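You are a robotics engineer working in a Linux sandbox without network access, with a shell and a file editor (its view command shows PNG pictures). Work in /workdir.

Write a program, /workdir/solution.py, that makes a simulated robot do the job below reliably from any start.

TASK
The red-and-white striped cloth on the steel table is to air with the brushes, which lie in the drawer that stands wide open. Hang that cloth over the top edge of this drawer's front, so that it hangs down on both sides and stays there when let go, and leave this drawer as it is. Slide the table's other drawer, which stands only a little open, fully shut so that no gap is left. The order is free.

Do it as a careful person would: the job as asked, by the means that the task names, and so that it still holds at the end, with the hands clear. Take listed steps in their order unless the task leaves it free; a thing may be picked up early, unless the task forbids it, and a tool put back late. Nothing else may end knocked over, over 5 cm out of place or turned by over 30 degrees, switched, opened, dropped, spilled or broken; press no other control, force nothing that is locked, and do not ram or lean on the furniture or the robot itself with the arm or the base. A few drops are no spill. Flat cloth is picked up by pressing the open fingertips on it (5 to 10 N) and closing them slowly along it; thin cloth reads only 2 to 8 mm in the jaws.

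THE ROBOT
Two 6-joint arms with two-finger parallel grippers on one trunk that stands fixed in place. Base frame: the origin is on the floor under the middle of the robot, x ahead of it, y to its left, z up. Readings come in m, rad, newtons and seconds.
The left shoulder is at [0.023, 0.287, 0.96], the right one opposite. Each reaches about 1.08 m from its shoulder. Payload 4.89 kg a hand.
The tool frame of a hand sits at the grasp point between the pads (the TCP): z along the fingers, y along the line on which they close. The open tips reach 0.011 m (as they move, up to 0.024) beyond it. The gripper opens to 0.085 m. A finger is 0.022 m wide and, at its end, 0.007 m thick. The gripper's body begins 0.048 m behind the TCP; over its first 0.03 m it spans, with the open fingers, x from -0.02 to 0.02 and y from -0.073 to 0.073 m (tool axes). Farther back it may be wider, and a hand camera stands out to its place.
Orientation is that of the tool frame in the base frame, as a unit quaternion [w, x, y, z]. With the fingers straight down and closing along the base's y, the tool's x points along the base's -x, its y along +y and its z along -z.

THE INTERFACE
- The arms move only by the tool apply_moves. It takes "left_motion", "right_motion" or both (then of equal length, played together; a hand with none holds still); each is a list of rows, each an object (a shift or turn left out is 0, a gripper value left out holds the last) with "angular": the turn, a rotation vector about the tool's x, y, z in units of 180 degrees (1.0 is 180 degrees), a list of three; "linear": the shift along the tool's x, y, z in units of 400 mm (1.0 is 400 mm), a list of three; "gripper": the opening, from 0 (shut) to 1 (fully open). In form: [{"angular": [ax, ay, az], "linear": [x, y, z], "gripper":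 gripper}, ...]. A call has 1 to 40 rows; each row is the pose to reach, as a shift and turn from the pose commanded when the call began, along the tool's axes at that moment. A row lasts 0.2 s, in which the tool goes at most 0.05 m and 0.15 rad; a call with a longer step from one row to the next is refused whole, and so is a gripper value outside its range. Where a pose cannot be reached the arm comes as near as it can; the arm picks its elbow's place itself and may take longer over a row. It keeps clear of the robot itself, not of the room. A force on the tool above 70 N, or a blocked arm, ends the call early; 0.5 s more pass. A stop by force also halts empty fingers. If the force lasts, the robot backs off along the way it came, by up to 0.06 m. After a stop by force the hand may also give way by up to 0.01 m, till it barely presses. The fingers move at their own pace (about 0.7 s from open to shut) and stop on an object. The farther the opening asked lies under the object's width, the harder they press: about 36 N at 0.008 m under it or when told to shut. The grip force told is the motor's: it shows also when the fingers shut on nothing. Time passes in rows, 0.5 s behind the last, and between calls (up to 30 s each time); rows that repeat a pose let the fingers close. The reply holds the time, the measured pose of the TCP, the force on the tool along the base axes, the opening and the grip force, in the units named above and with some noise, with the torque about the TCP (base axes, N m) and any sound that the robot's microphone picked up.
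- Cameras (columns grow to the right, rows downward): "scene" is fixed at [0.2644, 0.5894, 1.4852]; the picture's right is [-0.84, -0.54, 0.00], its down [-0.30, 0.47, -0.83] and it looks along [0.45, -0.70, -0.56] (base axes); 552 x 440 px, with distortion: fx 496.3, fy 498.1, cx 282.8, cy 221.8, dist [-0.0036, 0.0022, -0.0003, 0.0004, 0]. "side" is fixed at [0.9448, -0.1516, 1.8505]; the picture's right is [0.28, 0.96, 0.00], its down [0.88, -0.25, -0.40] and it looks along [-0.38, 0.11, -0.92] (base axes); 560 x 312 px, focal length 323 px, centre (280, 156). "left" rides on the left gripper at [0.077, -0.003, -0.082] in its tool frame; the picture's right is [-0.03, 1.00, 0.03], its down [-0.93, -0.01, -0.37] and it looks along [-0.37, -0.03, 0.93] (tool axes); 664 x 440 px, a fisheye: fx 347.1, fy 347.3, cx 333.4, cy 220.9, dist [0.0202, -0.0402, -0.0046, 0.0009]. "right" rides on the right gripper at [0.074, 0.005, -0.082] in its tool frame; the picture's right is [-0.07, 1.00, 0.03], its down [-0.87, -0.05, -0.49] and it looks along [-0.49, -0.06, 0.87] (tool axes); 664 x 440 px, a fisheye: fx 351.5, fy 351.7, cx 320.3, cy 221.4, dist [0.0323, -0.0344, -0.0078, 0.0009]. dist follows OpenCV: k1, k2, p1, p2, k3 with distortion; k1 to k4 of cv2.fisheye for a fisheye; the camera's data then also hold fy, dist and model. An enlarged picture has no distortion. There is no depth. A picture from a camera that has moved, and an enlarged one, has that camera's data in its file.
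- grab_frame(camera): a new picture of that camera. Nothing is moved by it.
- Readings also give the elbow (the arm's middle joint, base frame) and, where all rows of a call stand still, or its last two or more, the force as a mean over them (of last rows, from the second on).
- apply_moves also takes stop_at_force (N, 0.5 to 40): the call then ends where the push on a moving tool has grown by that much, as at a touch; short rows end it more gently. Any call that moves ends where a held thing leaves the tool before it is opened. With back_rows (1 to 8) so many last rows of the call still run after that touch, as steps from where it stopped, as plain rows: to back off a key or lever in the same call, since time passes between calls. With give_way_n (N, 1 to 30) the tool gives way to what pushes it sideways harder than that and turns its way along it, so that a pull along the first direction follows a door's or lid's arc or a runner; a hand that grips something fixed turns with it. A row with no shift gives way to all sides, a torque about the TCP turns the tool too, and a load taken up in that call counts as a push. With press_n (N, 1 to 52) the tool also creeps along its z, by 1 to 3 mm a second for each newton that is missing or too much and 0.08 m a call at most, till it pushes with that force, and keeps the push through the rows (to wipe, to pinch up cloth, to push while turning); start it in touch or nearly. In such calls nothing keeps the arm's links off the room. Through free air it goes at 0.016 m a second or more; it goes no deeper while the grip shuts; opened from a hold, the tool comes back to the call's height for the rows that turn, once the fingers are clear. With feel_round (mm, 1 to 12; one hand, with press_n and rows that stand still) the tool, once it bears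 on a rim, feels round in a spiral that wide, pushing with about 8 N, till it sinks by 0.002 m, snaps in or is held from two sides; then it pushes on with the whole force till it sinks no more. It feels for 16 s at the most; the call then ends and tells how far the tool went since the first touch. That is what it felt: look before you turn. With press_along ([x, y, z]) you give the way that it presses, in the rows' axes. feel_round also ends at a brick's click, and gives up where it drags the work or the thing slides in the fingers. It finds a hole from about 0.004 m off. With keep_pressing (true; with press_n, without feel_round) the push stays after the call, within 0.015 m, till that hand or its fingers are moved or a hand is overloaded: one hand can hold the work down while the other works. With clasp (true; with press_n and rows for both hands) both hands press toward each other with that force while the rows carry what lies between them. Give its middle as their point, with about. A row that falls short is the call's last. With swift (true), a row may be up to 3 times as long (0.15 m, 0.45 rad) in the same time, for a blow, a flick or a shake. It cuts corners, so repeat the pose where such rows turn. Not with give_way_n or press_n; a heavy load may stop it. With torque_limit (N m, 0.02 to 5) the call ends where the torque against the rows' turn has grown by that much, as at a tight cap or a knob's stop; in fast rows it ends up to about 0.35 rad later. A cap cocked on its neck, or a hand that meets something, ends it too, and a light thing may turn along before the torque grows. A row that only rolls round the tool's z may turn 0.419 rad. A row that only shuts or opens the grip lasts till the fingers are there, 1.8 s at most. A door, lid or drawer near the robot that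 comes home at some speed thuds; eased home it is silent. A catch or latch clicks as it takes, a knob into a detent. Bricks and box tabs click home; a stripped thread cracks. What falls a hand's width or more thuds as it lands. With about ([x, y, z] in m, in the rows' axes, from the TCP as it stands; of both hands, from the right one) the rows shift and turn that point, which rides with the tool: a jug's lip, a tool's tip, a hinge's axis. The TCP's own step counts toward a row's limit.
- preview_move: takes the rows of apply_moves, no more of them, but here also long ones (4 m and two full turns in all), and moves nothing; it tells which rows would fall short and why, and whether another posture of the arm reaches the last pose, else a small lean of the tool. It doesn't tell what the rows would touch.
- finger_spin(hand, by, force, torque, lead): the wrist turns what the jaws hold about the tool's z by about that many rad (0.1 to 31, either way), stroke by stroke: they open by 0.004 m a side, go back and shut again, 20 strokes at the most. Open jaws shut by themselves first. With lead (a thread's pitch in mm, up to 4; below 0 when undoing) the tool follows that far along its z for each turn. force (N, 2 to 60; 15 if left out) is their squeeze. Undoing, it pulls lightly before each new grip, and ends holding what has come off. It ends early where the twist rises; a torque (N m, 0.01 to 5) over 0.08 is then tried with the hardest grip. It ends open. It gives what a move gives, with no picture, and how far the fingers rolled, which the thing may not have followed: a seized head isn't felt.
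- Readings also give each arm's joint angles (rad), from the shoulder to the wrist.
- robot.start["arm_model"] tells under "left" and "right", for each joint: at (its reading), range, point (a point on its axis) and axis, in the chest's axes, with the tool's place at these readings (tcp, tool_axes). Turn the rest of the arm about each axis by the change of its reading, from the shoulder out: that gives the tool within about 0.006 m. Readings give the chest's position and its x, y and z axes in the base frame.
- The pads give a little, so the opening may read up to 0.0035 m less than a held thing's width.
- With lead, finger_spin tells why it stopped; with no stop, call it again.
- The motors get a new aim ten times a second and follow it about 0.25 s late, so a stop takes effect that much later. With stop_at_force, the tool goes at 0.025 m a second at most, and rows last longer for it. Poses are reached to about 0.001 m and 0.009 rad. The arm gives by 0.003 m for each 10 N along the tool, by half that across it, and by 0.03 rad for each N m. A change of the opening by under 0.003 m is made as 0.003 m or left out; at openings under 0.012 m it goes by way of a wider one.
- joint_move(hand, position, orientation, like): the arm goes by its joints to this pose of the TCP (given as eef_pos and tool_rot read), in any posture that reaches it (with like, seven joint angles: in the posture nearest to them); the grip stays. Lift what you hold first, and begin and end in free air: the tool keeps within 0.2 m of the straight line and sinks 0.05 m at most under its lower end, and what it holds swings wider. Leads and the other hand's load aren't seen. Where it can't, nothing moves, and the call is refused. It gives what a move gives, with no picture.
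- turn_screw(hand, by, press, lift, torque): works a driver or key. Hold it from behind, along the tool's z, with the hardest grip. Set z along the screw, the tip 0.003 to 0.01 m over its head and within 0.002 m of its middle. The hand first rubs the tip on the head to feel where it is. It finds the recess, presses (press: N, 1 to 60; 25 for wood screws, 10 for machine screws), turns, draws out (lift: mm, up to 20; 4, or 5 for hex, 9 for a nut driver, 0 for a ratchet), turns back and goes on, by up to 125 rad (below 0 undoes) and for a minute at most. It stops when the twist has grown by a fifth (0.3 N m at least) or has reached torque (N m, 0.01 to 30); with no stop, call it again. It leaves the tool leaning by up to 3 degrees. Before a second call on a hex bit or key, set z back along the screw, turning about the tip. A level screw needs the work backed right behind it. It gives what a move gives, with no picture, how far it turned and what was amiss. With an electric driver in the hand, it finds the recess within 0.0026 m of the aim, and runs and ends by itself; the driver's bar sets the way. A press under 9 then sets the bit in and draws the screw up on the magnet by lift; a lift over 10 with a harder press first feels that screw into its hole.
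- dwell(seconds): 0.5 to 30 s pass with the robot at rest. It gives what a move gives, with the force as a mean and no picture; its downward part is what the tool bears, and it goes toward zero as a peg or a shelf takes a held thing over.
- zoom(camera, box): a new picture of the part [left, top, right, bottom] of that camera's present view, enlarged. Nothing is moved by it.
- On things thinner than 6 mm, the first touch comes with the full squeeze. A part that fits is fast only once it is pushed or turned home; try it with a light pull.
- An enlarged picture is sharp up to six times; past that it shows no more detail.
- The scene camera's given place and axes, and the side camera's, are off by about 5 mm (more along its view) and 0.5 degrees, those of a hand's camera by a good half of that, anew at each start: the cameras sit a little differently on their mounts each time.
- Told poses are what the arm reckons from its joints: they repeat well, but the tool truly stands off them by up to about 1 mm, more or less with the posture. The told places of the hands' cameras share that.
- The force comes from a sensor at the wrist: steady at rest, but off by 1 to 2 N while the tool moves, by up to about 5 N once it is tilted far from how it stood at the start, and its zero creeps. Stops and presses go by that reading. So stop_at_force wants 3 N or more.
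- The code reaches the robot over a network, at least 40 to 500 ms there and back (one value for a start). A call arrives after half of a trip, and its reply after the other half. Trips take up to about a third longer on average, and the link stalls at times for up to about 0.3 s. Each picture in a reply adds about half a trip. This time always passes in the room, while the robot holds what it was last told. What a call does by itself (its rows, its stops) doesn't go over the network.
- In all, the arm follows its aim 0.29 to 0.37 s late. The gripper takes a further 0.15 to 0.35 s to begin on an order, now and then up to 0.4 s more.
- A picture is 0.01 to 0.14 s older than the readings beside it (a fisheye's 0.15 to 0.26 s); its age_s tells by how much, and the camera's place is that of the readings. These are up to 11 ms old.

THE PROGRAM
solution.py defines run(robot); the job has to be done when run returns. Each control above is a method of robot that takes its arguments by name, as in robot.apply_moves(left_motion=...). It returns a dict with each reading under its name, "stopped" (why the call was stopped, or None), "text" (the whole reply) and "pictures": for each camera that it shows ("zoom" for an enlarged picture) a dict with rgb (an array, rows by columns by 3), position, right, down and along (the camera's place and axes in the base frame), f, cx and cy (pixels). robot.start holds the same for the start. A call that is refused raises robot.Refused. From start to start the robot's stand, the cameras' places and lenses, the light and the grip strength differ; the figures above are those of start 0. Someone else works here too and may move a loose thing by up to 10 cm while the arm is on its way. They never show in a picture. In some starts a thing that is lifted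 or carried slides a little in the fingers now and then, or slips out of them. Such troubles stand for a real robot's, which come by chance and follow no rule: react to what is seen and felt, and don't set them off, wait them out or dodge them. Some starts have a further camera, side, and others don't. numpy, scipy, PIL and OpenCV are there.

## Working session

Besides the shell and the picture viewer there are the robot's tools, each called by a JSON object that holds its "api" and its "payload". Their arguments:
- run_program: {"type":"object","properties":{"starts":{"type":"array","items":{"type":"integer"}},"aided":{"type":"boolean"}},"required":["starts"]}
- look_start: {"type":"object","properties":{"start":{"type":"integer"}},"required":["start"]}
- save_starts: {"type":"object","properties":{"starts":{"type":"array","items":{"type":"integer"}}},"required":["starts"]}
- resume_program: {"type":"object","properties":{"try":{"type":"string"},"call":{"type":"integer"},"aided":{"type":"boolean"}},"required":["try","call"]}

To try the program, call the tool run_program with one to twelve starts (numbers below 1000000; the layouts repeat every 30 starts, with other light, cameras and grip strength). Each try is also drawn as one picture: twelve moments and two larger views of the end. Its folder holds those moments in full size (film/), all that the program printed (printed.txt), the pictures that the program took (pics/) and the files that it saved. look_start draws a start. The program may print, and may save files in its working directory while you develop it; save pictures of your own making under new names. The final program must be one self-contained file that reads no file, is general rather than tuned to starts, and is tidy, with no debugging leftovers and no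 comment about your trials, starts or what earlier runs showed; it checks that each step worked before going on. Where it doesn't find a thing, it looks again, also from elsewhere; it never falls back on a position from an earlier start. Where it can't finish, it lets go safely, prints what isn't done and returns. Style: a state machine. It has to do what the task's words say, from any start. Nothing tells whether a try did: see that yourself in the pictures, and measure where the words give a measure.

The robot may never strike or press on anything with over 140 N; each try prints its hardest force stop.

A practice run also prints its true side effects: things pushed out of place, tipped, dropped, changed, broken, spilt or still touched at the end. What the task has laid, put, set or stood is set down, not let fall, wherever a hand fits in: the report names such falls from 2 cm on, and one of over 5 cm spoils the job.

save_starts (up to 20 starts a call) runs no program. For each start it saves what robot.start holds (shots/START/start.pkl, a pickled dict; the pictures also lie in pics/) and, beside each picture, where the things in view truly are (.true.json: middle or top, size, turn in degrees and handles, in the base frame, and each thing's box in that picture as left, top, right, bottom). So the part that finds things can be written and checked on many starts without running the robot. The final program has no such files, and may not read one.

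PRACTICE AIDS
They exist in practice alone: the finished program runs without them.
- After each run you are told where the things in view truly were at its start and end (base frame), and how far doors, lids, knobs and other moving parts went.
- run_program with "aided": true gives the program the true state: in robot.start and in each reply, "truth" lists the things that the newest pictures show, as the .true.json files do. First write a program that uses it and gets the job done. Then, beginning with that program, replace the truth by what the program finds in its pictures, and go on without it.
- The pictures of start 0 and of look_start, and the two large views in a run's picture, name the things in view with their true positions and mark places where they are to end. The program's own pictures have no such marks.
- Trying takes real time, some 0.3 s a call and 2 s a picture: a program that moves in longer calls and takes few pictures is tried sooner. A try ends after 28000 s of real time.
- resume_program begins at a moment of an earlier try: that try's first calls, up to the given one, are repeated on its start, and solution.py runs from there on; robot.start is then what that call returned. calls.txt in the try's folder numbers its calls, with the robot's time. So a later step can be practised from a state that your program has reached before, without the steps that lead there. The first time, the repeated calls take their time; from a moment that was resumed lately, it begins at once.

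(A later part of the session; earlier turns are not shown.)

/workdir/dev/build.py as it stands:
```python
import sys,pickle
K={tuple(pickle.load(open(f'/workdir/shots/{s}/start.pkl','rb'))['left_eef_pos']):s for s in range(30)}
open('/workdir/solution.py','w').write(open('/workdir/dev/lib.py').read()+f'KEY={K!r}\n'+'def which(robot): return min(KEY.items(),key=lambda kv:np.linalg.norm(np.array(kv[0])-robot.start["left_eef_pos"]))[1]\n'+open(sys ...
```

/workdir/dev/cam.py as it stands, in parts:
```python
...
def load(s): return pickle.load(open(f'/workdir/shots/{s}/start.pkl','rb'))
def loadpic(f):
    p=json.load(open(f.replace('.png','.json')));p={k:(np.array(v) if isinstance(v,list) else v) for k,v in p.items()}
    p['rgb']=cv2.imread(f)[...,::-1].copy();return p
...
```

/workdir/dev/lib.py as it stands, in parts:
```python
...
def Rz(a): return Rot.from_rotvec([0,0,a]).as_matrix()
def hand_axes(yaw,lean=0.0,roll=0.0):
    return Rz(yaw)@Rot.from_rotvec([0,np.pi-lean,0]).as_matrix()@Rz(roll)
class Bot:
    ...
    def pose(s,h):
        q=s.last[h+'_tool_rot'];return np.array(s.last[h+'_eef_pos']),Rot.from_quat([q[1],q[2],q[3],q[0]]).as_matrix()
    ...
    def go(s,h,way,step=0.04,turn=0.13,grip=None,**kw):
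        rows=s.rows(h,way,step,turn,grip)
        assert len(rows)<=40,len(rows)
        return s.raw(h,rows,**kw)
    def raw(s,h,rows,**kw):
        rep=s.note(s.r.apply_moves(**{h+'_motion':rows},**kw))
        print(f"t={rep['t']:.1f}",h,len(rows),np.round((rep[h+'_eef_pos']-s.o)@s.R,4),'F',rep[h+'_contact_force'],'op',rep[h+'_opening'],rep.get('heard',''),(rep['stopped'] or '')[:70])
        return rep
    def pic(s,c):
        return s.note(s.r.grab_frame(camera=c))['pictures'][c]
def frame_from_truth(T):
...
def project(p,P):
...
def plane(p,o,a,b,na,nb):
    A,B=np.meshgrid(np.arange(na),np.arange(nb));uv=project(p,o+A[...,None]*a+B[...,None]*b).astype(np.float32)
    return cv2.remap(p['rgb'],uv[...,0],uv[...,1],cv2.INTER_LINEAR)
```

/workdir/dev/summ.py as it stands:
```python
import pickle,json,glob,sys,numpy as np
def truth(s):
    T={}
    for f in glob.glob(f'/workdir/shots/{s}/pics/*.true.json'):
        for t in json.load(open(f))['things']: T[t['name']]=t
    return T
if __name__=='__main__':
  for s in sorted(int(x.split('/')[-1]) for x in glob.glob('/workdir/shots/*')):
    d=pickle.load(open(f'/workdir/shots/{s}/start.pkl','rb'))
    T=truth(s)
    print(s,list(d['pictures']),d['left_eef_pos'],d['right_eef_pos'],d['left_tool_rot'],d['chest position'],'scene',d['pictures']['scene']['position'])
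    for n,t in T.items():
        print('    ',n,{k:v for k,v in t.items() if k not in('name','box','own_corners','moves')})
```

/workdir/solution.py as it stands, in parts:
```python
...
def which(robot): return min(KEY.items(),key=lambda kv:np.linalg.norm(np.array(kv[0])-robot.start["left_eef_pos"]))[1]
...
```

{"api": "run_program", "payload": {"starts": [0,1,2,4,5,6,7,9,10,20,28,11], "aided": true}}

```text
start 0: the program ran to its end; ended at 54 s after 29 calls; force stops 0; side effects: none; picture: runs/009_start0/film.png
truly, at the start (base frame, m): towel drawer middle [0.873, -0.381, 0.754], slid to 0.1 (shut 0.0, open 0.336); glass cloth middle [0.982, 0.12, 0.902], its own corners [[0.856, 0.198, 0.902], [0.856, 0.192, 0.903], [1.114, 0.163, 0.903], [1.116, 0.166, 0.902]], 56% lying open; scrubbing brush middle [0.667, 0.186, 0.754], turned -91.0 degrees; brush drawer middle [0.698, 0.122, 0.754], slid to 0.2832 (shut 0.0, open 0.336)
truly, at the end (base frame, m): towel drawer middle [0.973, -0.382, 0.754], slid to -0.0 (shut 0.0, open 0.336); glass cloth middle [0.631, 0.021, 0.725], its own corners [[0.582, 0.048, 0.717], [0.572, 0.054, 0.76], [0.571, -0.011, 0.713], [0.592, 0.032, 0.714]], 26% lying open; brush drawer middle [0.698, 0.122, 0.754], slid to 0.2832 (shut 0.0, open 0.336); scrubbing brush middle [0.667, 0.186, 0.754], turned -91.0 degrees; bottle brush middle [0.826, 0.12, 0.744], turned -91.0 degrees
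truly, parts that move: towel drawer slides from 0 (shut) to 336 (open) mm: 100 at the start, -0 to 100 on the way, -0 at the end; brush drawer slides from 0 (shut) to 336 (open) mm: 283.2 at the start, 283.2 to 283.2 on the way, 283.2 at the end

start 1: the program ran to its end; ended at 61 s after 29 calls; force stops 0; side effects: none; picture: runs/009_start1/film.png
truly, at the start (base frame, m): towel drawer middle [0.912, -0.273, 0.75], slid to 0.1 (shut 0.0, open 0.336); glass cloth middle [0.968, 0.237, 0.898], its own corners [[0.835, 0.302, 0.898], [0.836, 0.295, 0.899], [1.096, 0.294, 0.899], [1.097, 0.296, 0.898]], 56% lying open; scrubbing brush middle [0.593, 0.277, 0.75], turned -90.0 degrees; brush drawer middle [0.639, 0.206, 0.75], slid to 0.33 (shut 0.0, open 0.336); bottle brush middle [0.76, 0.216, 0.74], turned -88.0 degrees; glass cloth middle [0.958, 0.467, 0.898], its own corners [[0.817, 0.512, 0.898], [0.819, 0.507, 0.899], [1.076, 0.541, 0.899], [1.077, 0.544, 0.898]], 56% lying open
truly, at the end (base frame, m): towel drawer middle [1.011, -0.264, 0.75], slid to 0.0 (shut 0.0, open 0.336); glass cloth middle [0.498, 0.106, 0.797], its own corners [[0.44, 0.161, 0.754], [0.432, 0.155, 0.734], [0.517, 0.176, 0.74], [0.522, 0.126, 0.72]], 23% lying open; brush drawer middle [0.639, 0.206, 0.75], slid to 0.33 (shut 0.0, open 0.336); scrubbing brush middle [0.593, 0.277, 0.75], turned -90.0 degrees; bottle brush middle [0.76, 0.216, 0.74], turned -88.0 degrees
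truly, parts that move: towel drawer slides from 0 (shut) to 336 (open) mm: 100 at the start, -0 to 100 on the way, 0 at the end; brush drawer slides from 0 (shut) to 336 (open) mm: 330 at the start, 330 to 330 on the way, 330 at the end

start 2: the program ran to its end; ended at 71 s after 29 calls; force stops 0; side effects: none; picture: runs/009_start2/film.png
truly, at the start (base frame, m): towel drawer middle [0.854, -0.349, 0.748], slid to 0.1 (shut 0.0, open 0.336); glass cloth middle [0.993, 0.144, 0.897], its own corners [[0.871, 0.23, 0.896], [0.871, 0.223, 0.898], [1.127, 0.179, 0.898], [1.129, 0.182, 0.896]], 56% lying open; brush drawer middle [0.663, 0.167, 0.748], slid to 0.33 (shut 0.0, open 0.336); scrubbing brush middle [0.635, 0.227, 0.748], turned -70.0 degrees
truly, at the end (base frame, m): towel drawer middle [0.954, -0.357, 0.748], slid to -0.0 (shut 0.0, open 0.336); glass cloth middle [0.507, 0.092, 0.796], its own corners [[0.46, 0.158, 0.752], [0.449, 0.153, 0.737], [0.536, 0.155, 0.739], [0.542, 0.105, 0.722]], 24% lying open; brush drawer middle [0.663, 0.167, 0.748], slid to 0.33 (shut 0.0, open 0.336); scrubbing brush middle [0.635, 0.227, 0.748], turned -70.0 degrees; bottle brush middle [0.79, 0.165, 0.738], turned -100.0 degrees
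truly, parts that move: towel drawer slides from 0 (shut) to 336 (open) mm: 100 at the start, -0 to 100 on the way, -0 at the end; brush drawer slides from 0 (shut) to 336 (open) mm: 330 at the start, 330 to 330 on the way, 330 at the end

start 4: the program ran to its end; ended at 62 s after 29 calls; force stops 0; side effects: none; picture: runs/009_start4/film.png
truly, at the start (base frame, m): towel drawer middle [0.872, -0.232, 0.752], slid to 0.1 (shut 0.0, open 0.336); glass cloth middle [0.936, 0.276, 0.901], its own corners [[0.803, 0.343, 0.9], [0.804, 0.337, 0.902], [1.064, 0.331, 0.902], [1.066, 0.334, 0.9]], 56% lying open; brush drawer middle [0.607, 0.25, 0.752], slid to 0.33 (shut 0.0, open 0.336); scrubbing brush middle [0.584, 0.308, 0.752], turned -120.0 degrees; bottle brush middle [0.734, 0.259, 0.743], turned -86.0 degrees
truly, at the end (base frame, m): towel drawer middle [0.972, -0.225, 0.752], slid to -0.0 (shut 0.0, open 0.336); glass cloth middle [0.459, 0.159, 0.795], its own corners [[0.395, 0.219, 0.735], [0.392, 0.218, 0.741], [0.486, 0.215, 0.745], [0.484, 0.219, 0.744]], 18% lying open; brush drawer middle [0.607, 0.25, 0.752], slid to 0.33 (shut 0.0, open 0.336); scrubbing brush middle [0.584, 0.308, 0.752], turned -120.0 degrees; bottle brush middle [0.734, 0.259, 0.743], turned -86.0 degrees
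truly, parts that move: towel drawer slides from 0 (shut) to 336 (open) mm: 100 at the start, -0 to 100 on the way, -0 at the end; brush drawer slides from 0 (shut) to 336 (open) mm: 330 at the start, 330 to 330 on the way, 330 at the end

start 5: the program ran to its end; ended at 59 s after 29 calls; force stops 0; side effects: none; picture: runs/009_start5/film.png
truly, at the start (base frame, m): towel drawer middle [0.834, -0.442, 0.752], slid to 0.1 (shut 0.0, open 0.336); glass cloth middle [0.979, 0.05, 0.9], its own corners [[0.859, 0.137, 0.9], [0.859, 0.131, 0.901], [1.114, 0.084, 0.901], [1.116, 0.086, 0.9]], 56% lying open; brush drawer middle [0.657, 0.076, 0.752], slid to 0.322 (shut 0.0, open 0.336); scrubbing brush middle [0.631, 0.142, 0.752], turned -95.0 degrees
truly, at the end (base frame, m): towel drawer middle [0.934, -0.45, 0.752], slid to 0.0 (shut 0.0, open 0.336); glass cloth middle [0.497, 0.01, 0.795], its own corners [[0.447, 0.08, 0.733], [0.442, 0.08, 0.739], [0.535, 0.061, 0.745], [0.534, 0.064, 0.743]], 19% lying open; brush drawer middle [0.657, 0.076, 0.752], slid to 0.322 (shut 0.0, open 0.336); scrubbing brush middle [0.631, 0.142, 0.752], turned -95.0 degrees; bottle brush middle [0.785, 0.065, 0.742], turned -95.0 degrees
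truly, parts that move: towel drawer slides from 0 (shut) to 336 (open) mm: 100 at the start, -0 to 100 on the way, 0 at the end; brush drawer slides from 0 (shut) to 336 (open) mm: 322 at the start, 322 to 322 on the way, 322 at the end

start 6: the program ran to its end; ended at 68 s after 29 calls; force stops 0; side effects: none; picture: runs/009_start6/film.png
truly, at the start (base frame, m): towel drawer middle [0.865, -0.351, 0.751], slid to 0.1 (shut 0.0, open 0.336); glass cloth middle [0.97, 0.151, 0.9], its own corners [[0.843, 0.228, 0.899], [0.844, 0.222, 0.901], [1.102, 0.195, 0.901], [1.104, 0.198, 0.899]], 56% lying open; brush drawer middle [0.639, 0.151, 0.751], slid to 0.33 (shut 0.0, open 0.336); scrubbing brush middle [0.613, 0.219, 0.751], turned -39.0 degrees; tea towel middle [0.976, -0.373, 0.899], its own corners [[0.806, -0.217, 0.899], [0.82, -0.522, 0.899], [1.127, -0.519, 0.899], [1.114, -0.214, 0.899]], 100% lying open; bottle brush middle [0.758, 0.152, 0.742], turned -95.0 degrees
truly, at the end (base frame, m): towel drawer middle [0.965, -0.352, 0.751], slid to 0.0 (shut 0.0, open 0.336); glass cloth middle [0.484, 0.075, 0.795], its own corners [[0.434, 0.142, 0.732], [0.427, 0.141, 0.738], [0.519, 0.128, 0.744], [0.517, 0.132, 0.743]], 20% lying open; brush drawer middle [0.639, 0.151, 0.751], slid to 0.33 (shut 0.0, open 0.336); scrubbing brush middle [0.613, 0.219, 0.751], turned -39.0 degrees; bottle brush middle [0.758, 0.152, 0.742], turned -95.0 degrees
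truly, parts that move: towel drawer slides from 0 (shut) to 336 (open) mm: 100 at the start, -0 to 100 on the way, 0 at the end; brush drawer slides from 0 (shut) to 336 (open) mm: 330 at the start, 330 to 330 on the way, 330 at the end

start 7: the program ran to its end; ended at 58 s after 29 calls; force stops 0; side effects: none; picture: runs/009_start7/film.png
truly, at the start (base frame, m): towel drawer middle [0.893, -0.231, 0.747], slid to 0.1 (shut 0.0, open 0.336); glass cloth middle [0.961, 0.277, 0.896], its own corners [[0.829, 0.344, 0.895], [0.829, 0.338, 0.897], [1.089, 0.331, 0.897], [1.091, 0.334, 0.895]], 56% lying open; scrubbing brush middle [0.599, 0.301, 0.747], turned -112.0 degrees; brush drawer middle [0.631, 0.253, 0.747], slid to 0.33 (shut 0.0, open 0.336); bottle brush middle [0.753, 0.257, 0.737], turned -96.0 degrees
truly, at the end (base frame, m): towel drawer middle [0.993, -0.225, 0.747], slid to 0.0 (shut 0.0, open 0.336); glass cloth middle [0.488, 0.161, 0.806], its own corners [[0.434, 0.166, 0.715], [0.425, 0.195, 0.732], [0.518, 0.237, 0.759], [0.47, 0.174, 0.82]], 25% lying open; brush drawer middle [0.631, 0.253, 0.747], slid to 0.33 (shut 0.0, open 0.336); scrubbing brush middle [0.599, 0.301, 0.747], turned -112.0 degrees; bottle brush middle [0.753, 0.257, 0.737], turned -96.0 degrees
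truly, parts that move: towel drawer slides from 0 (shut) to 336 (open) mm: 100 at the start, -0 to 100 on the way, 0 at the end; brush drawer slides from 0 (shut) to 336 (open) mm: 330 at the start, 330 to 330 on the way, 330 at the end

start 9: the program ran to its end; ended at 68 s after 29 calls; force stops 0; side effects: none; picture: runs/009_start9/film.png
truly, at the start (base frame, m): towel drawer middle [0.815, -0.388, 0.743], slid to 0.1 (shut 0.0, open 0.336); glass cloth middle [0.958, 0.104, 0.892], its own corners [[0.838, 0.191, 0.891], [0.837, 0.185, 0.893], [1.093, 0.138, 0.893], [1.095, 0.141, 0.891]], 56% lying open; brush drawer middle [0.628, 0.13, 0.743], slid to 0.33 (shut 0.0, open 0.336); scrubbing brush middle [0.596, 0.2, 0.743], turned -129.0 degrees
truly, at the end (base frame, m): towel drawer middle [0.915, -0.397, 0.743], slid to 0.0 (shut 0.0, open 0.336); glass cloth middle [0.468, 0.062, 0.786], its own corners [[0.417, 0.132, 0.726], [0.412, 0.131, 0.731], [0.51, 0.112, 0.736], [0.509, 0.115, 0.735]], 19% lying open; brush drawer middle [0.628, 0.13, 0.743], slid to 0.33 (shut 0.0, open 0.336); scrubbing brush middle [0.596, 0.2, 0.743], turned -129.0 degrees; bottle brush middle [0.756, 0.119, 0.733], turned -95.0 degrees
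truly, parts that move: towel drawer slides from 0 (shut) to 336 (open) mm: 100 at the start, -0 to 100 on the way, 0 at the end; brush drawer slides from 0 (shut) to 336 (open) mm: 330 at the start, 330 to 330 on the way, 330 at the end

start 10: the program ran to its end; ended at 65 s after 29 calls; force stops 0; side effects: none; picture: runs/009_start10/film.png
truly, at the start (base frame, m): towel drawer middle [0.868, -0.37, 0.761], slid to 0.1 (shut 0.0, open 0.336); glass cloth middle [0.969, 0.133, 0.909], its own corners [[0.841, 0.209, 0.909], [0.841, 0.203, 0.91], [1.1, 0.178, 0.91], [1.102, 0.181, 0.909]], 56% lying open; scrubbing brush middle [0.596, 0.193, 0.761], turned -82.0 degrees; brush drawer middle [0.638, 0.13, 0.761], slid to 0.33 (shut 0.0, open 0.336); tea towel middle [0.979, -0.391, 0.909], its own corners [[0.808, -0.236, 0.909], [0.825, -0.541, 0.909], [1.133, -0.536, 0.909], [1.116, -0.231, 0.909]], 100% lying open
truly, at the end (base frame, m): towel drawer middle [0.968, -0.37, 0.761], slid to -0.0 (shut 0.0, open 0.336); glass cloth middle [0.485, 0.04, 0.804], its own corners [[0.429, 0.101, 0.742], [0.421, 0.102, 0.747], [0.519, 0.097, 0.758], [0.516, 0.098, 0.753]], 19% lying open; brush drawer middle [0.638, 0.13, 0.761], slid to 0.33 (shut 0.0, open 0.336); scrubbing brush middle [0.596, 0.193, 0.761], turned -82.0 degrees; bottle brush middle [0.763, 0.134, 0.751], turned -99.0 degrees
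truly, parts that move: towel drawer slides from 0 (shut) to 336 (open) mm: 100 at the start, -0 to 100 on the way, -0 at the end; brush drawer slides from 0 (shut) to 336 (open) mm: 330 at the start, 330 to 330 on the way, 330 at the end

start 20: the program ran to its end; ended at 66 s after 29 calls; force stops 0; side effects: none; picture: runs/009_start20/film.png
truly, at the start (base frame, m): towel drawer middle [0.832, -0.453, 0.751], slid to 0.1 (shut 0.0, open 0.336); glass cloth middle [0.986, 0.036, 0.899], its own corners [[0.867, 0.126, 0.898], [0.867, 0.119, 0.9], [1.121, 0.068, 0.9], [1.123, 0.07, 0.898]], 56% lying open; brush drawer middle [0.657, 0.069, 0.751], slid to 0.33 (shut 0.0, open 0.336); scrubbing brush middle [0.627, 0.123, 0.751], turned -134.0 degrees; bottle brush middle [0.784, 0.059, 0.741], turned -106.0 degrees
truly, at the end (base frame, m): towel drawer middle [0.932, -0.463, 0.751], slid to 0.0 (shut 0.0, open 0.336); glass cloth middle [0.501, -0.001, 0.793], its own corners [[0.452, 0.062, 0.753], [0.433, 0.063, 0.763], [0.536, 0.056, 0.728], [0.536, 0.055, 0.722]], 19% lying open; brush drawer middle [0.657, 0.069, 0.751], slid to 0.33 (shut 0.0, open 0.336); scrubbing brush middle [0.627, 0.123, 0.751], turned -134.0 degrees; bottle brush middle [0.784, 0.059, 0.741], turned -106.0 degrees
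truly, parts that move: towel drawer slides from 0 (shut) to 336 (open) mm: 100 at the start, -0 to 100 on the way, 0 at the end; brush drawer slides from 0 (shut) to 336 (open) mm: 330 at the start, 330 to 330 on the way, 330 at the end

start 28: the program ran to its end; ended at 66 s after 29 calls; force stops 0; side effects: none; picture: runs/009_start28/film.png
truly, at the start (base frame, m): towel drawer middle [1.03, -0.086, 0.75], slid to 0.1 (shut 0.0, open 0.336); glass cloth middle [0.765, 0.353, 0.898], its own corners [[0.62, 0.323, 0.897], [0.624, 0.318, 0.899], [0.832, 0.475, 0.899], [0.831, 0.478, 0.897]], 56% lying open; glass cloth middle [0.617, 0.529, 0.898], its own corners [[0.477, 0.479, 0.897], [0.482, 0.475, 0.899], [0.666, 0.659, 0.899], [0.665, 0.662, 0.897]], 56% lying open; scrubbing brush middle [0.471, 0.166, 0.75], turned -48.0 degrees; brush drawer middle [0.537, 0.141, 0.75], slid to 0.3105 (shut 0.0, open 0.336); bottle brush middle [0.631, 0.227, 0.74], turned -48.0 degrees
truly, at the end (base frame, m): towel drawer middle [1.104, -0.019, 0.75], slid to 0.0 (shut 0.0, open 0.336); glass cloth middle [0.483, -0.025, 0.793], its own corners [[0.408, -0.021, 0.731], [0.401, -0.03, 0.727], [0.464, 0.046, 0.758], [0.466, 0.037, 0.742]], 20% lying open; brush drawer middle [0.537, 0.141, 0.75], slid to 0.3105 (shut 0.0, open 0.336); scrubbing brush middle [0.471, 0.166, 0.75], turned -48.0 degrees; bottle brush middle [0.631, 0.227, 0.74], turned -48.0 degrees
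truly, parts that move: towel drawer slides from 0 (shut) to 336 (open) mm: 100 at the start, -0 to 100 on the way, 0 at the end; brush drawer slides from 0 (shut) to 336 (open) mm: 310.5 at the start, 310.5 to 310.5 on the way, 310.5 at the end

start 11: the program ran to its end; ended at 60 s after 29 calls; force stops 0; side effects: none; picture: runs/009_start11/film.png
truly, at the start (base frame, m): towel drawer middle [0.849, -0.402, 0.745], slid to 0.1 (shut 0.0, open 0.336); glass cloth middle [0.979, 0.094, 0.893], its own corners [[0.857, 0.177, 0.893], [0.857, 0.171, 0.894], [1.114, 0.131, 0.894], [1.116, 0.134, 0.893]], 56% lying open; scrubbing brush middle [0.61, 0.172, 0.745], turned -68.0 degrees; brush drawer middle [0.649, 0.111, 0.745], slid to 0.33 (shut 0.0, open 0.336); tea towel middle [0.959, -0.431, 0.893], its own corners [[0.797, -0.265, 0.893], [0.795, -0.571, 0.893], [1.103, -0.584, 0.893], [1.104, -0.279, 0.893]], 100% lying open
truly, at the end (base frame, m): towel drawer middle [0.949, -0.408, 0.745], slid to -0.0 (shut 0.0, open 0.336); glass cloth middle [0.49, 0.042, 0.788], its own corners [[0.443, 0.111, 0.726], [0.437, 0.11, 0.732], [0.527, 0.092, 0.737], [0.524, 0.097, 0.736]], 19% lying open; brush drawer middle [0.649, 0.111, 0.745], slid to 0.33 (shut 0.0, open 0.336); scrubbing brush middle [0.61, 0.172, 0.745], turned -68.0 degrees; bottle brush middle [0.767, 0.104, 0.735], turned -85.0 degrees
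truly, parts that move: towel drawer slides from 0 (shut) to 336 (open) mm: 100 at the start, -0 to 100 on the way, -0 at the end; brush drawer slides from 0 (shut) to 336 (open) mm: 330 at the start, 330 to 330 on the way, 330 at the end
```

```bash
cd /workdir; for s in 0 1 2 4 5 6 7 9 10 20 28 11; do f=runs/009_start$s/log.txt; echo "$s: $(grep ' left ' $f | tail -7 | head -4 | sed -E 's/.* op ([0-9.]+) (.*)/\1 \2|/' | cut -c1-90| tr '\n' ' ') $(grep -c thud $f) $(grep look2 $f | cut -c1-40) $(grep -v -E '^(t=|look|pinch|hang|arc|end|-?0.0|every)' $f)"; done; grep -A8 pinched runs/009_start0/log.txt | cut -c1-200; python3 -c "
import cv2,numpy as np
I=[cv2.imread(f'runs/009_start{s}/strip.png') for s in (0,1,7,20,28,4)]
cv2.imwrite('pics/m.png',np.vstack([np.hstack(I[i:i+2]) for i in (0,2,4)]))"
```

```text
0: 0.0704  stopped in row 6 (left hand): the force on the tool changed by as much| 0.0123  | 0.0123  | 0.0  stopped in row 15 (left hand): the held thing left the tool; the comma|  0 look2 cen [0.171, 0.003, 0.002] own [[0. 
1: 0.0703  stopped in row 7 (left hand): the force on the tool changed by as much| 0.0034  | 0.0034  | 0.0034  |  1 look2 cen [0.17, 0.003, 0.002] own [[0.0 
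2: 0.0703  stopped in row 7 (left hand): the force on the tool changed by as much| 0.0036  | 0.0036  | 0.0036  |  0 look2 cen [0.171, 0.002, 0.003] own [[0. 
4: 0.0704  stopped in row 7 (left hand): the force on the tool changed by as much| 0.0065  | 0.0053  | 0.0053  |  0 look2 cen [0.17, 0.002, 0.003] own [[0.0 
5: 0.0704  stopped in row 6 (left hand): the force on the tool changed by as much| 0.0041  | 0.0041  | 0.0041  |  0 look2 cen [0.171, 0.003, 0.002] own [[0. 
6: 0.0705  stopped in row 7 (left hand): the force on the tool changed by as much| 0.0063  | 0.0045  | 0.0045  |  0 look2 cen [0.171, 0.003, 0.003] own [[0. 
7: 0.0703  stopped in row 7 (left hand): the force on the tool changed by as much| 0.0119  | 0.0115  | 0.0032  |  0 look2 cen [0.171, 0.003, 0.003] own [[0. 
9: 0.0705  stopped in row 7 (left hand): the force on the tool changed by as much| 0.0065  | 0.0053  | 0.0053  |  0 look2 cen [0.171, 0.002, 0.003] own [[0. 
10: 0.0704  stopped in row 6 (left hand): the force on the tool changed by as much| 0.0043  | 0.004  | 0.004  |  0 look2 cen [0.171, 0.003, 0.002] own [[0. 
20: 0.0706  stopped in row 7 (left hand): the force on the tool changed by as much| 0.0043  | 0.0039  | 0.0039  |  0 look2 cen [0.171, 0.003, 0.002] own [[0. 
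28: 0.0704  stopped in row 7 (left hand): the force on the tool changed by as much| 0.008  | 0.0036  | 0.0036  |  0 look2 cen [0.171, 0.003, 0.002] own [[0. 
11: 0.0704  stopped in row 6 (left hand): the force on the tool changed by as much| 0.0044  | 0.0039  | 0.0039  |  0 look2 cen [0.17, 0.003, 0.002] own [[0.0 
pinched cen [0.147, 0.001, 0.005] own [[0.023, 0.054, 0.006], [0.076, 0.052, 0.038], [0.274, 0.04, 0.003], [0.275, 0.042, 0.002]] 0.47 top 0.096
t=42.4 left 21 [-0.1935 -0.0845  0.2145] F [0.7, -0.3, -0.7] op 0.0123  
hang cen [0.065, -0.093, 0.132] own [[0.051, -0.028, 0.161], [0.029, -0.039, 0.216], [0.034, -0.05, 0.018], [0.071, -0.14, -0.017]] 0.18 top 0.272
t=46.0 left 28 [-0.265  -0.0861  0.0537] F [0.7, -0.3, -0.3] op 0.0  stopped in row 15 (left hand): the held thing left the tool; the comma
arc cen [0.076, -0.102, -0.119] own [[0.026, -0.076, -0.127], [0.016, -0.07, -0.084], [0.016, -0.135, -0.131], [0.036, -0.092, -0.13]] 0.26 top -0.084
t=47.7 left 3 [-0.2649 -0.0861  0.0538] F [0.7, -0.4, -0.2] op 0.026  
t=52.4 left 20 [-0.1948 -0.0848  0.1435] F [0.0, -0.3, -0.3] op 0.026  
t=54.0 left 1 [-0.1949 -0.0846  0.1436] F [0.1, -0.4, -0.3] op 0.0851  
end cen [0.076, -0.102, -0.119] own [[0.026, -0.076, -0.127], [0.016, -0.07, -0.084], [0.016, -0.135, -0.131], [0.036, -0.092, -0.13]] 0.26 top -0.084
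```

View /workdir/pics/m.png

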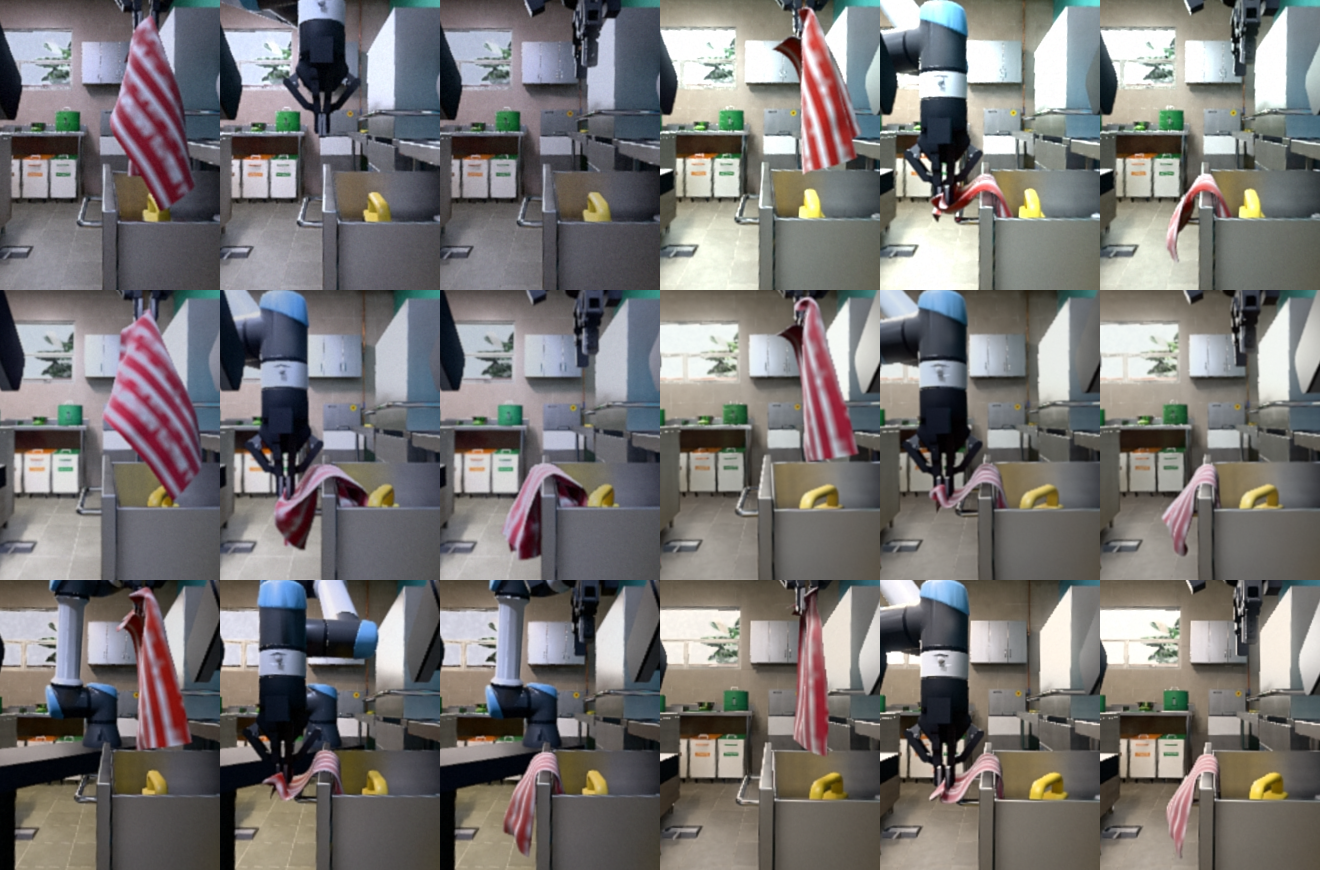

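```bash
cd /workdir && cat > dev/e5.py <<'E'
_log=open('log.txt','w')
def print(*a):
    _log.write(' '.join(map(str,a))+'\n');_log.flush()
# along, opening, lean, press, lateral
VAR={'A':(0.02,0.07,0,7,0),'B':(0.02,0.07,0.06,7,0),'C':(0.045,0.06,0,7,0),'D':(0.045,0.06,0,10,0),'E':(0.055,0.085,0,8,0),'F':(0.033,0.04,0,8,0),'G':(0.03,0.085,0.04,9,0)}
def run(robot):
    b=Bot(robot);roll=np.pi/2
    o,yaw,now=frame_from_truth(b.truth);R=Rz(yaw);W=lambda *p:o+R@np.array(p)
    f=lambda P:np.round((np.array(P)-o)@R,3).tolist()
    b.go('right',[(W(0.06,-0.27,0.12),hand_axes(yaw+1.57,0.7))],grip=1)
    names=list(VAR);k0=which(robot);ims=[]
    for k in range(14):
        n=names[(k0+k)%len(names)];al,op,lean,press,lat=VAR[n]
        c=b.truth['glass cloth'];C=np.array(c['corners']);cen=C.mean(0);own=np.array(c['own_corners'])
        near=C[np.argsort(C@R[:,0])[:2]].mean(0);ax=(cen-near);ax[2]=0;ax/=np.linalg.norm(ax)
        g=near+ax*al;g[2]=o[2];Q=hand_axes(np.arctan2(ax[1],ax[0]),lean,roll);lo=c['lies_open'];top=c['top_z']-o[2];c0=np.array(c['centre'])
        if k==0: home=c0
        b.go('left',[(g+[0,0,0.07],Q),(g+[0,0,0.032],Q)],grip=op/0.085)
        b.go('left',[(g+[0,0,0.0],Q)],step=0.003,stop_at_force=4)
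        r=b.raw('left',[{}]*2+[{'gripper':float(x)} for x in np.linspace(op/0.085,0,15)]+[{}]*2,press_n=press)
        o1=r['left_opening'];im1=b.pic('left')
        p,_=b.pose('left');sh=home-np.array(b.truth['glass cloth']['centre']);sh[2]=0
        r=b.go('left',[(p+[0,0,0.07],Q)],step=0.015)
        im=b.pic('right');c=b.truth['glass cloth']
        print('RES',k,n,'before',lo,round(top,3),'op',o1,r['left_opening'],'z',[x[2] for x in f(c['own_corners'])[:2]],'cz',f(c['centre'])[2])
        a=plane(im1,p-R[:,0]*0.08+[0,0,0.03],R[:,0]*0.0012,np.array([0,0,-0.0012]),140,110)
        d=plane(im,p-R[:,0]*0.08+[0,0,0.09],R[:,0]*0.0015,np.array([0,0,-0.0015]),140,100)
        a=np.vstack([a,d]);cv2.putText(a,n,(3,14),0,0.5,(255,255,0),2);ims.append(a);cv2.imwrite('strip.png',np.hstack(ims)[...,::-1])
        b.go('left',[(p+sh+ax*0.01+[0,0,0.07],Q),(p+sh+[0,0,0.01],Q)],step=0.015)
        b.raw('left',[{'gripper':0.8}]*2)
        b.go('left',[(p+sh+[0,0,0.08],Q)]);b.pic('left')
E
python3 dev/build.py dev/e5.py
```

```text
(no output)
```

{"api": "run_program", "payload": {"starts": [8], "aided": true}}

```text
start 8: the program ran to its end; ended at 279 s after 141 calls; force stops 0; side effects: none; picture: runs/010_start8/film.png
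truly, at the start (base frame, m): towel drawer middle [0.838, -0.23, 0.761], slid to 0.1 (shut 0.0, open 0.336); glass cloth middle [0.884, 0.281, 0.909], its own corners [[0.749, 0.343, 0.908], [0.751, 0.337, 0.91], [1.011, 0.34, 0.91], [1.012, 0.343, 0.908]], 56% lying open; brush drawer middle [0.556, 0.243, 0.761], slid to 0.33 (shut 0.0, open 0.336); scrubbing brush middle [0.509, 0.296, 0.761], turned -67.0 degrees; bottle brush middle [0.675, 0.254, 0.751], turned -93.0 degrees
truly, at the end (base frame, m): towel drawer middle [0.838, -0.23, 0.761], slid to 0.1 (shut 0.0, open 0.336); glass cloth middle [0.879, 0.291, 0.921], its own corners [[0.788, 0.317, 0.911], [0.856, 0.317, 0.922], [0.839, 0.337, 0.909], [0.842, 0.259, 0.908]], 28% lying open; glass cloth middle [0.869, 0.511, 0.909], its own corners [[0.727, 0.553, 0.908], [0.729, 0.547, 0.91], [0.986, 0.587, 0.91], [0.987, 0.59, 0.908]], 56% lying open; tea towel middle [0.951, -0.239, 0.908], its own corners [[0.764, -0.103, 0.908], [0.813, -0.405, 0.908], [1.119, -0.366, 0.908], [1.07, -0.065, 0.908]], 100% lying open; bottle brush middle [0.675, 0.254, 0.751], turned -93.0 degrees; beaker middle [1.135, -0.013, 0.958], turned -122.0 degrees; beaker middle [1.158, -0.112, 0.958], turned -30.0 degrees; brush drawer middle [0.556, 0.243, 0.761], slid to 0.33 (shut 0.0, open 0.336); scrubbing brush middle [0.509, 0.296, 0.761], turned -67.0 degrees
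truly, parts that move: towel drawer slides from 0 (shut) to 336 (open) mm: 100 at the start, 100 to 100 on the way, 100 at the end; brush drawer slides from 0 (shut) to 336 (open) mm: 330 at the start, 330 to 330 on the way, 330 at the end
```

```bash
cd /workdir; grep RES runs/010_start8/log.txt; cp runs/010_start8/strip.png pics/m.png
```

```text
RES 0 B before 0.56 0.009 op 0.0055 0.0035 z [0.071, 0.109] cz 0.027
RES 1 C before 0.45 0.024 op 0.0092 0.0075 z [0.041, 0.054] cz 0.039
RES 2 D before 0.35 0.051 op 0.0107 0.0045 z [0.064, 0.068] cz 0.055
RES 3 E before 0.22 0.078 op 0.008 0.0073 z [0.07, 0.067] cz 0.078
RES 4 F before 0.31 0.033 op 0.0025 0.0025 z [0.029, 0.028] cz 0.035
RES 5 G before 0.34 0.033 op 0.008 0.008 z [0.077, 0.049] cz 0.061
RES 6 A before 0.22 0.042 op 0.014 0.0125 z [0.073, 0.057] cz 0.055
RES 7 B before 0.23 0.042 op 0.014 0.0147 z [0.086, 0.083] cz 0.067
RES 8 C before 0.23 0.045 op 0.0065 0.006 z [0.082, 0.053] cz 0.059
RES 9 D before 0.2 0.05 op 0.0147 0.0055 z [0.02, 0.045] cz 0.056
RES 10 E before 0.28 0.045 op 0.0112 0.0075 z [0.073, 0.08] cz 0.069
RES 11 F before 0.26 0.053 op 0.0027 0.0027 z [0.005, 0.035] cz 0.025
RES 12 G before 0.31 0.043 op 0.0035 0.0032 z [0.107, 0.105] cz 0.037
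RES 13 A before 0.26 0.042 op 0.0065 0.0025 z [0.004, 0.019] cz 0.031
```

View /workdir/pics/m.png

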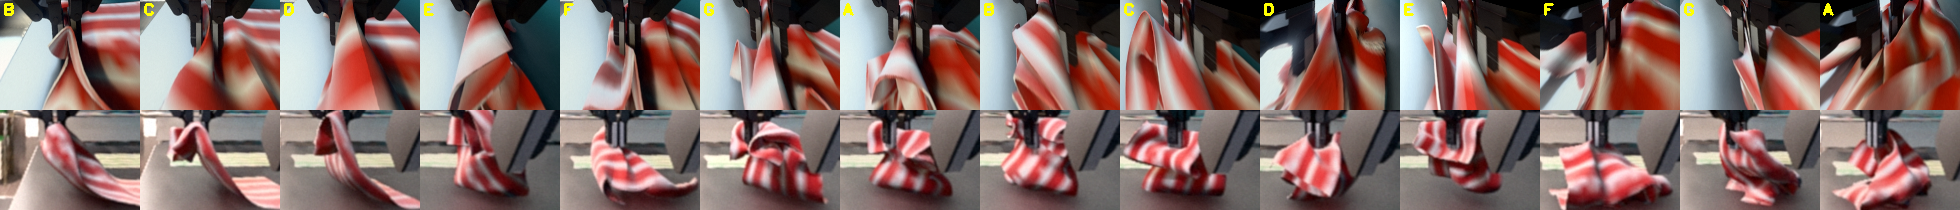

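```bash
cd /workdir && ls runs/009_start0/pics/*.png | xargs -n1 basename | tr '\n' ' '; cat > dev/dims.py <<'E'
from cam import *
from lib import plane
out=[]
for s in (4,9,28):
    o,yaw,now=pickle.load(open(f'/workdir/runs/009_start{s}/frame.pkl','rb'));R=Rz(yaw);W=lambda *p:o+R@np.array(p)
    L=sorted(glob.glob(f'/workdir/runs/009_start{s}/pics/*_left.png'));Rr=sorted(glob.glob(f'/workdir/runs/009_start{s}/pics/*_right.png'))
    def model(d,vc):
        f=0.019-d;zt=-0.056;zb=-0.206;hw=0.2
        S=[((f,-hw,zt),(f,hw,zt)),((f+.018,-hw,zt),(f+.018,hw,zt)),((f,-hw,zb),(f,hw,zb)),((f,-hw,zb),(f,-hw,zt)),((f,hw,zb),(f,hw,zt)),
           ((f-.037,-.08,-.111),(f-.037,.08,-.111)),((f-.037,-.08,-.111),(f,-.08,-.111)),((f-.037,.08,-.111),(f,.08,-.111))]
        if d>0.05: S+=[((f+.018,k*.18,-.08),(0,k*.18,-.08)) for k in(-1,1)]
        return [np.array(x)+[0,vc,0] for x in S]
    row=[]
    for f,d2 in((L[1],.1),(Rr[1],.1),(Rr[2],0)):
        p=loadpic(f);im=cv2.resize(p['rgb'],None,fx=2,fy=2,interpolation=cv2.INTER_CUBIC)
        im=(255*(im/255)**0.7).astype(np.uint8)
        for a,b in model(now,0)+model(d2,-0.5)+[np.array([(0,-.8,z),(0,.4,z)]) for z in(0,-.045)]:
            n=int(np.linalg.norm(b-a)/0.015)+2
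            for q in project(p,np.linspace(a,b,n)@R.T+o): cv2.circle(im,tuple(np.round(q*2+0.5).astype(int)),1,(255,0,0),-1)
        row.append(im)
    out.append(row)
cv2.imwrite('/workdir/pics/m.png',np.vstack([out[0][0][60:700],out[0][1][100:640],out[0][2][250:640]])[...,::-1])
E
cd dev; python3 dims.py
```

```text
000_left.png 000_right.png 000_scene.png 000_side.png 002_left.png 004_right.png 011_right.png 015_left.png 019_left.png 024_left.png 026_left.png 027_right.png 030_right.png 036_left.png 037_right.png 
```

View /workdir/pics/m.png

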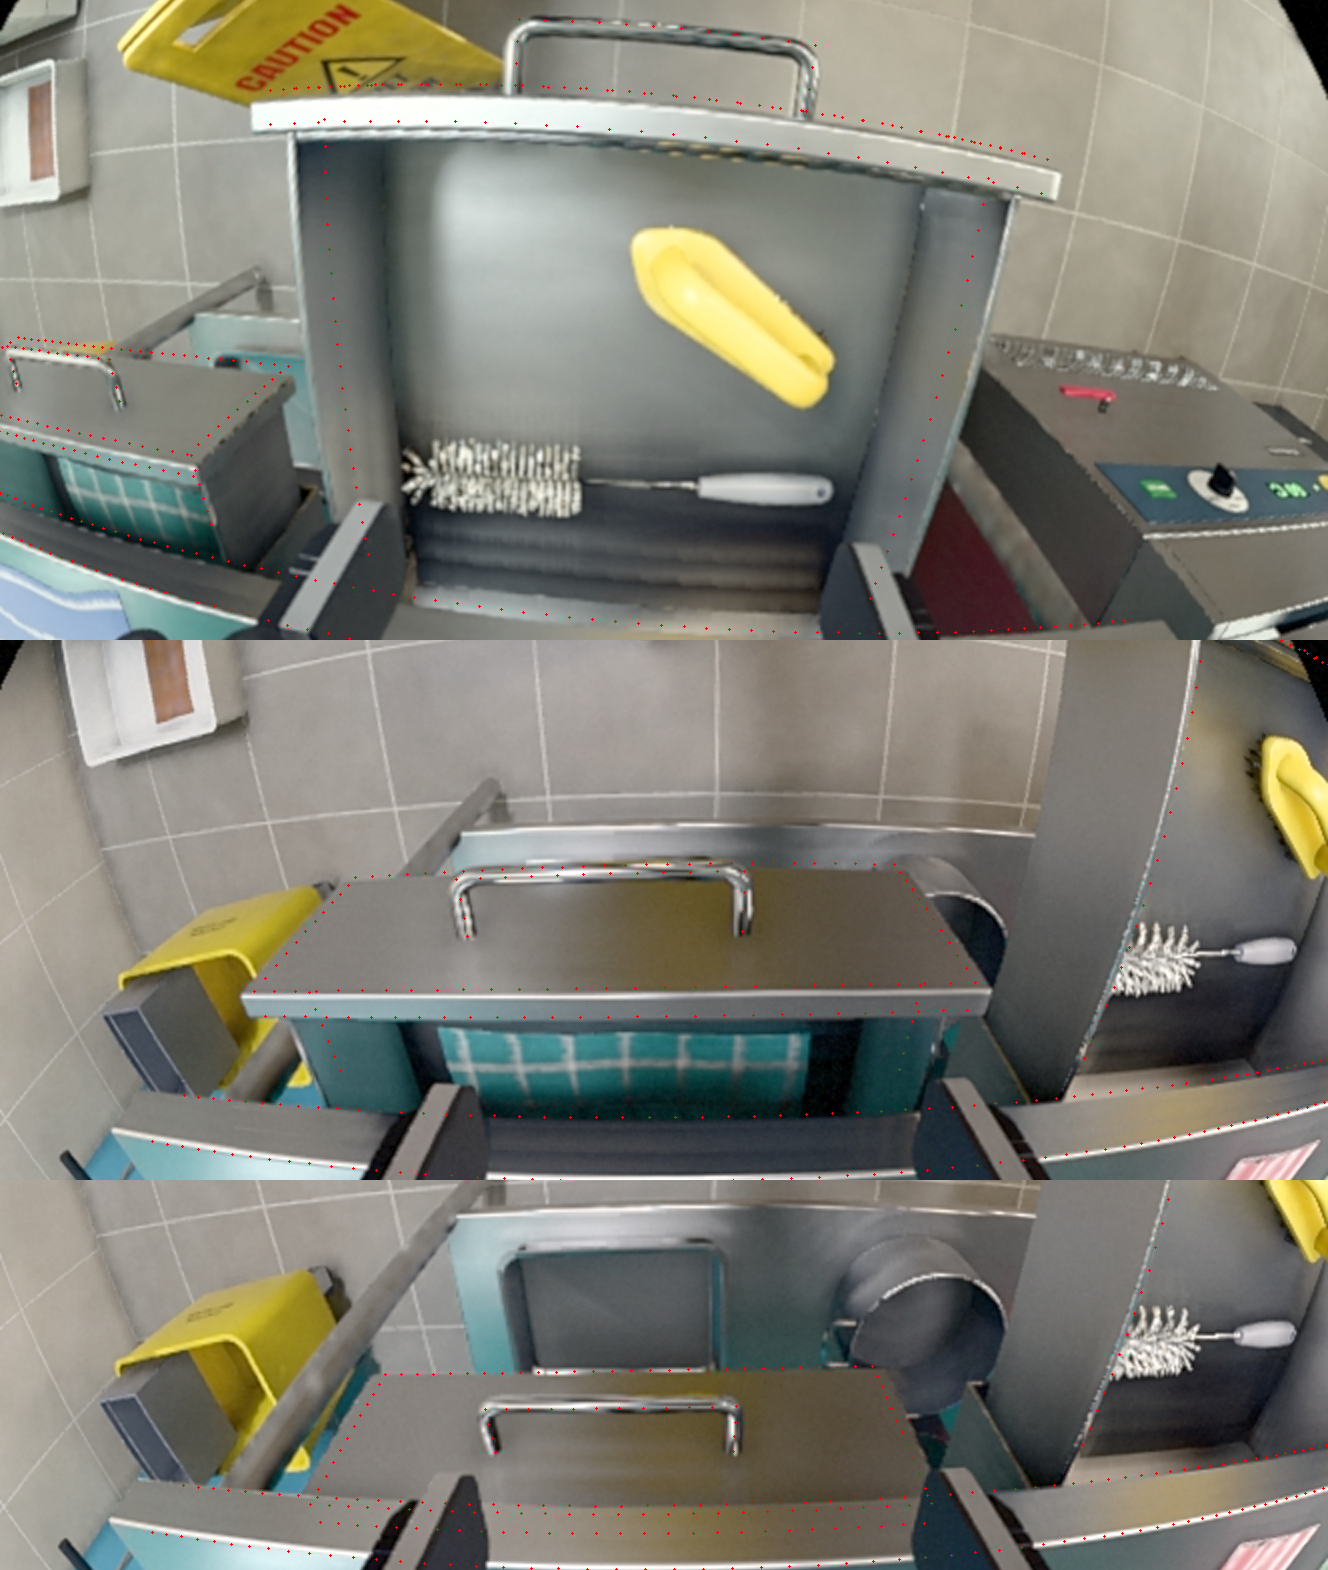

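```bash
cd /workdir && cat > dev/dims2.py <<'E'
from cam import *
D=[]
for r in glob.glob('/workdir/runs/009_*')+glob.glob('/workdir/runs/008_*'):
    o,yaw,now=pickle.load(open(r+'/frame.pkl','rb'))
    L=sorted(glob.glob(r+'/pics/*_left.png'));Rr=sorted(glob.glob(r+'/pics/*_right.png'))
    for f,d2 in((L[0],.1),(L[1],.1),(L[2],0),(Rr[0],.1),(Rr[1],.1),(Rr[2],0),(Rr[3],0)):
        p=loadpic(f);g=cv2.GaussianBlur(np.log(p['rgb'].astype(np.float32).mean(2)+20),(0,0),0.8)
        m=np.hypot(cv2.Sobel(g,cv2.CV_32F,1,0),cv2.Sobel(g,cv2.CV_32F,0,1))/8
        p['m']=cv2.GaussianBlur(m/(m+0.05),(0,0),0.8);D.append((p,o,Rz(yaw),now,d2))
def run(fn,A,B,name):
    acc=0;n=0
    for p,o,R,now,d2 in D:
      for d,vc in((now,0),(d2,-.5)):
        a,b,t=np.meshgrid(A,B,np.linspace(0,1,9))
        P=fn(a,b,t,d)
        if P is None: continue
        P=np.stack(np.broadcast_arrays(*P),-1)+[0,vc,0]
        uv=project(p,P@R.T+o).astype(np.float32).reshape(len(B),-1,2)
        val=cv2.remap(p['m'],uv[...,0],uv[...,1],cv2.INTER_LINEAR,borderValue=0.2).reshape(a.shape).mean(-1)
        acc=acc+val;n+=1
    acc=acc/n
    from scipy.ndimage import maximum_filter
    pk=np.argwhere((acc==maximum_filter(acc,9)));pk=sorted(pk,key=lambda x:-acc[tuple(x)])[:3]
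    print(name,[(round(A[j],3).item(),round(B[i],3).item(),round(float(acc[i,j]),2)) for i,j in pk])
ar=lambda a,b:np.arange(a,b,0.001)
run(lambda a,b,t,d:(a-d,(t-.5)*.36,b) if d else None,ar(0,.06),ar(-.08,-.03),'front top')
run(lambda a,b,t,d:(a-d,(t-.5)*.36,b),ar(0.01,.03),ar(-.23,-.18),'front bottom')
for k in(-1,1):
  run(lambda a,b,t,d:(b-d,k*a,-.07-.12*t),ar(0.18,.23),ar(0.01,.03),'front side')
  run(lambda a,b,t,d:(0.05-d+t*(d-.06),k*a,b) if d>.2 else None,ar(0.17,.22),ar(-.1,-.04),'wall top')
  run(lambda a,b,t,d:(-d+t*.015,k*a,b),ar(0.06,.1),ar(-.13,-.09),'post')
run(lambda a,b,t,d:(a-d,(t-.5)*.12,b),ar(-.04,0),ar(-.13,-.09),'handle')
run(lambda a,b,t,d:(a,(t-.5)*.5,b),ar(-.02,.02),ar(-.07,.02),'table')
E
cd dev; python3 dims2.py
```

```text
front top [(0.04, -0.078, 0.49), (0.038, -0.053, 0.49), (0.021, -0.052, 0.45)]
front bottom [(0.02, -0.204, 0.44)]
front side [(0.213, 0.02, 0.4)]
wall top [(0.196, -0.072, 0.54), (0.211, -0.056, 0.42), (0.17, -0.1, 0.41)]
post [(0.082, -0.116, 0.52), (0.062, -0.13, 0.28)]
front side [(0.209, 0.021, 0.44)]
wall top [(0.195, -0.07, 0.42), (0.177, -0.041, 0.36), (0.211, -0.041, 0.29)]
post [(0.076, -0.112, 0.53), (0.06, -0.13, 0.31)]
handle [(-0.015, -0.116, 0.53)]
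table [(0.005, -0.005, 0.52), (0.001, -0.045, 0.47), (-0.017, 0.013, 0.45)]
```

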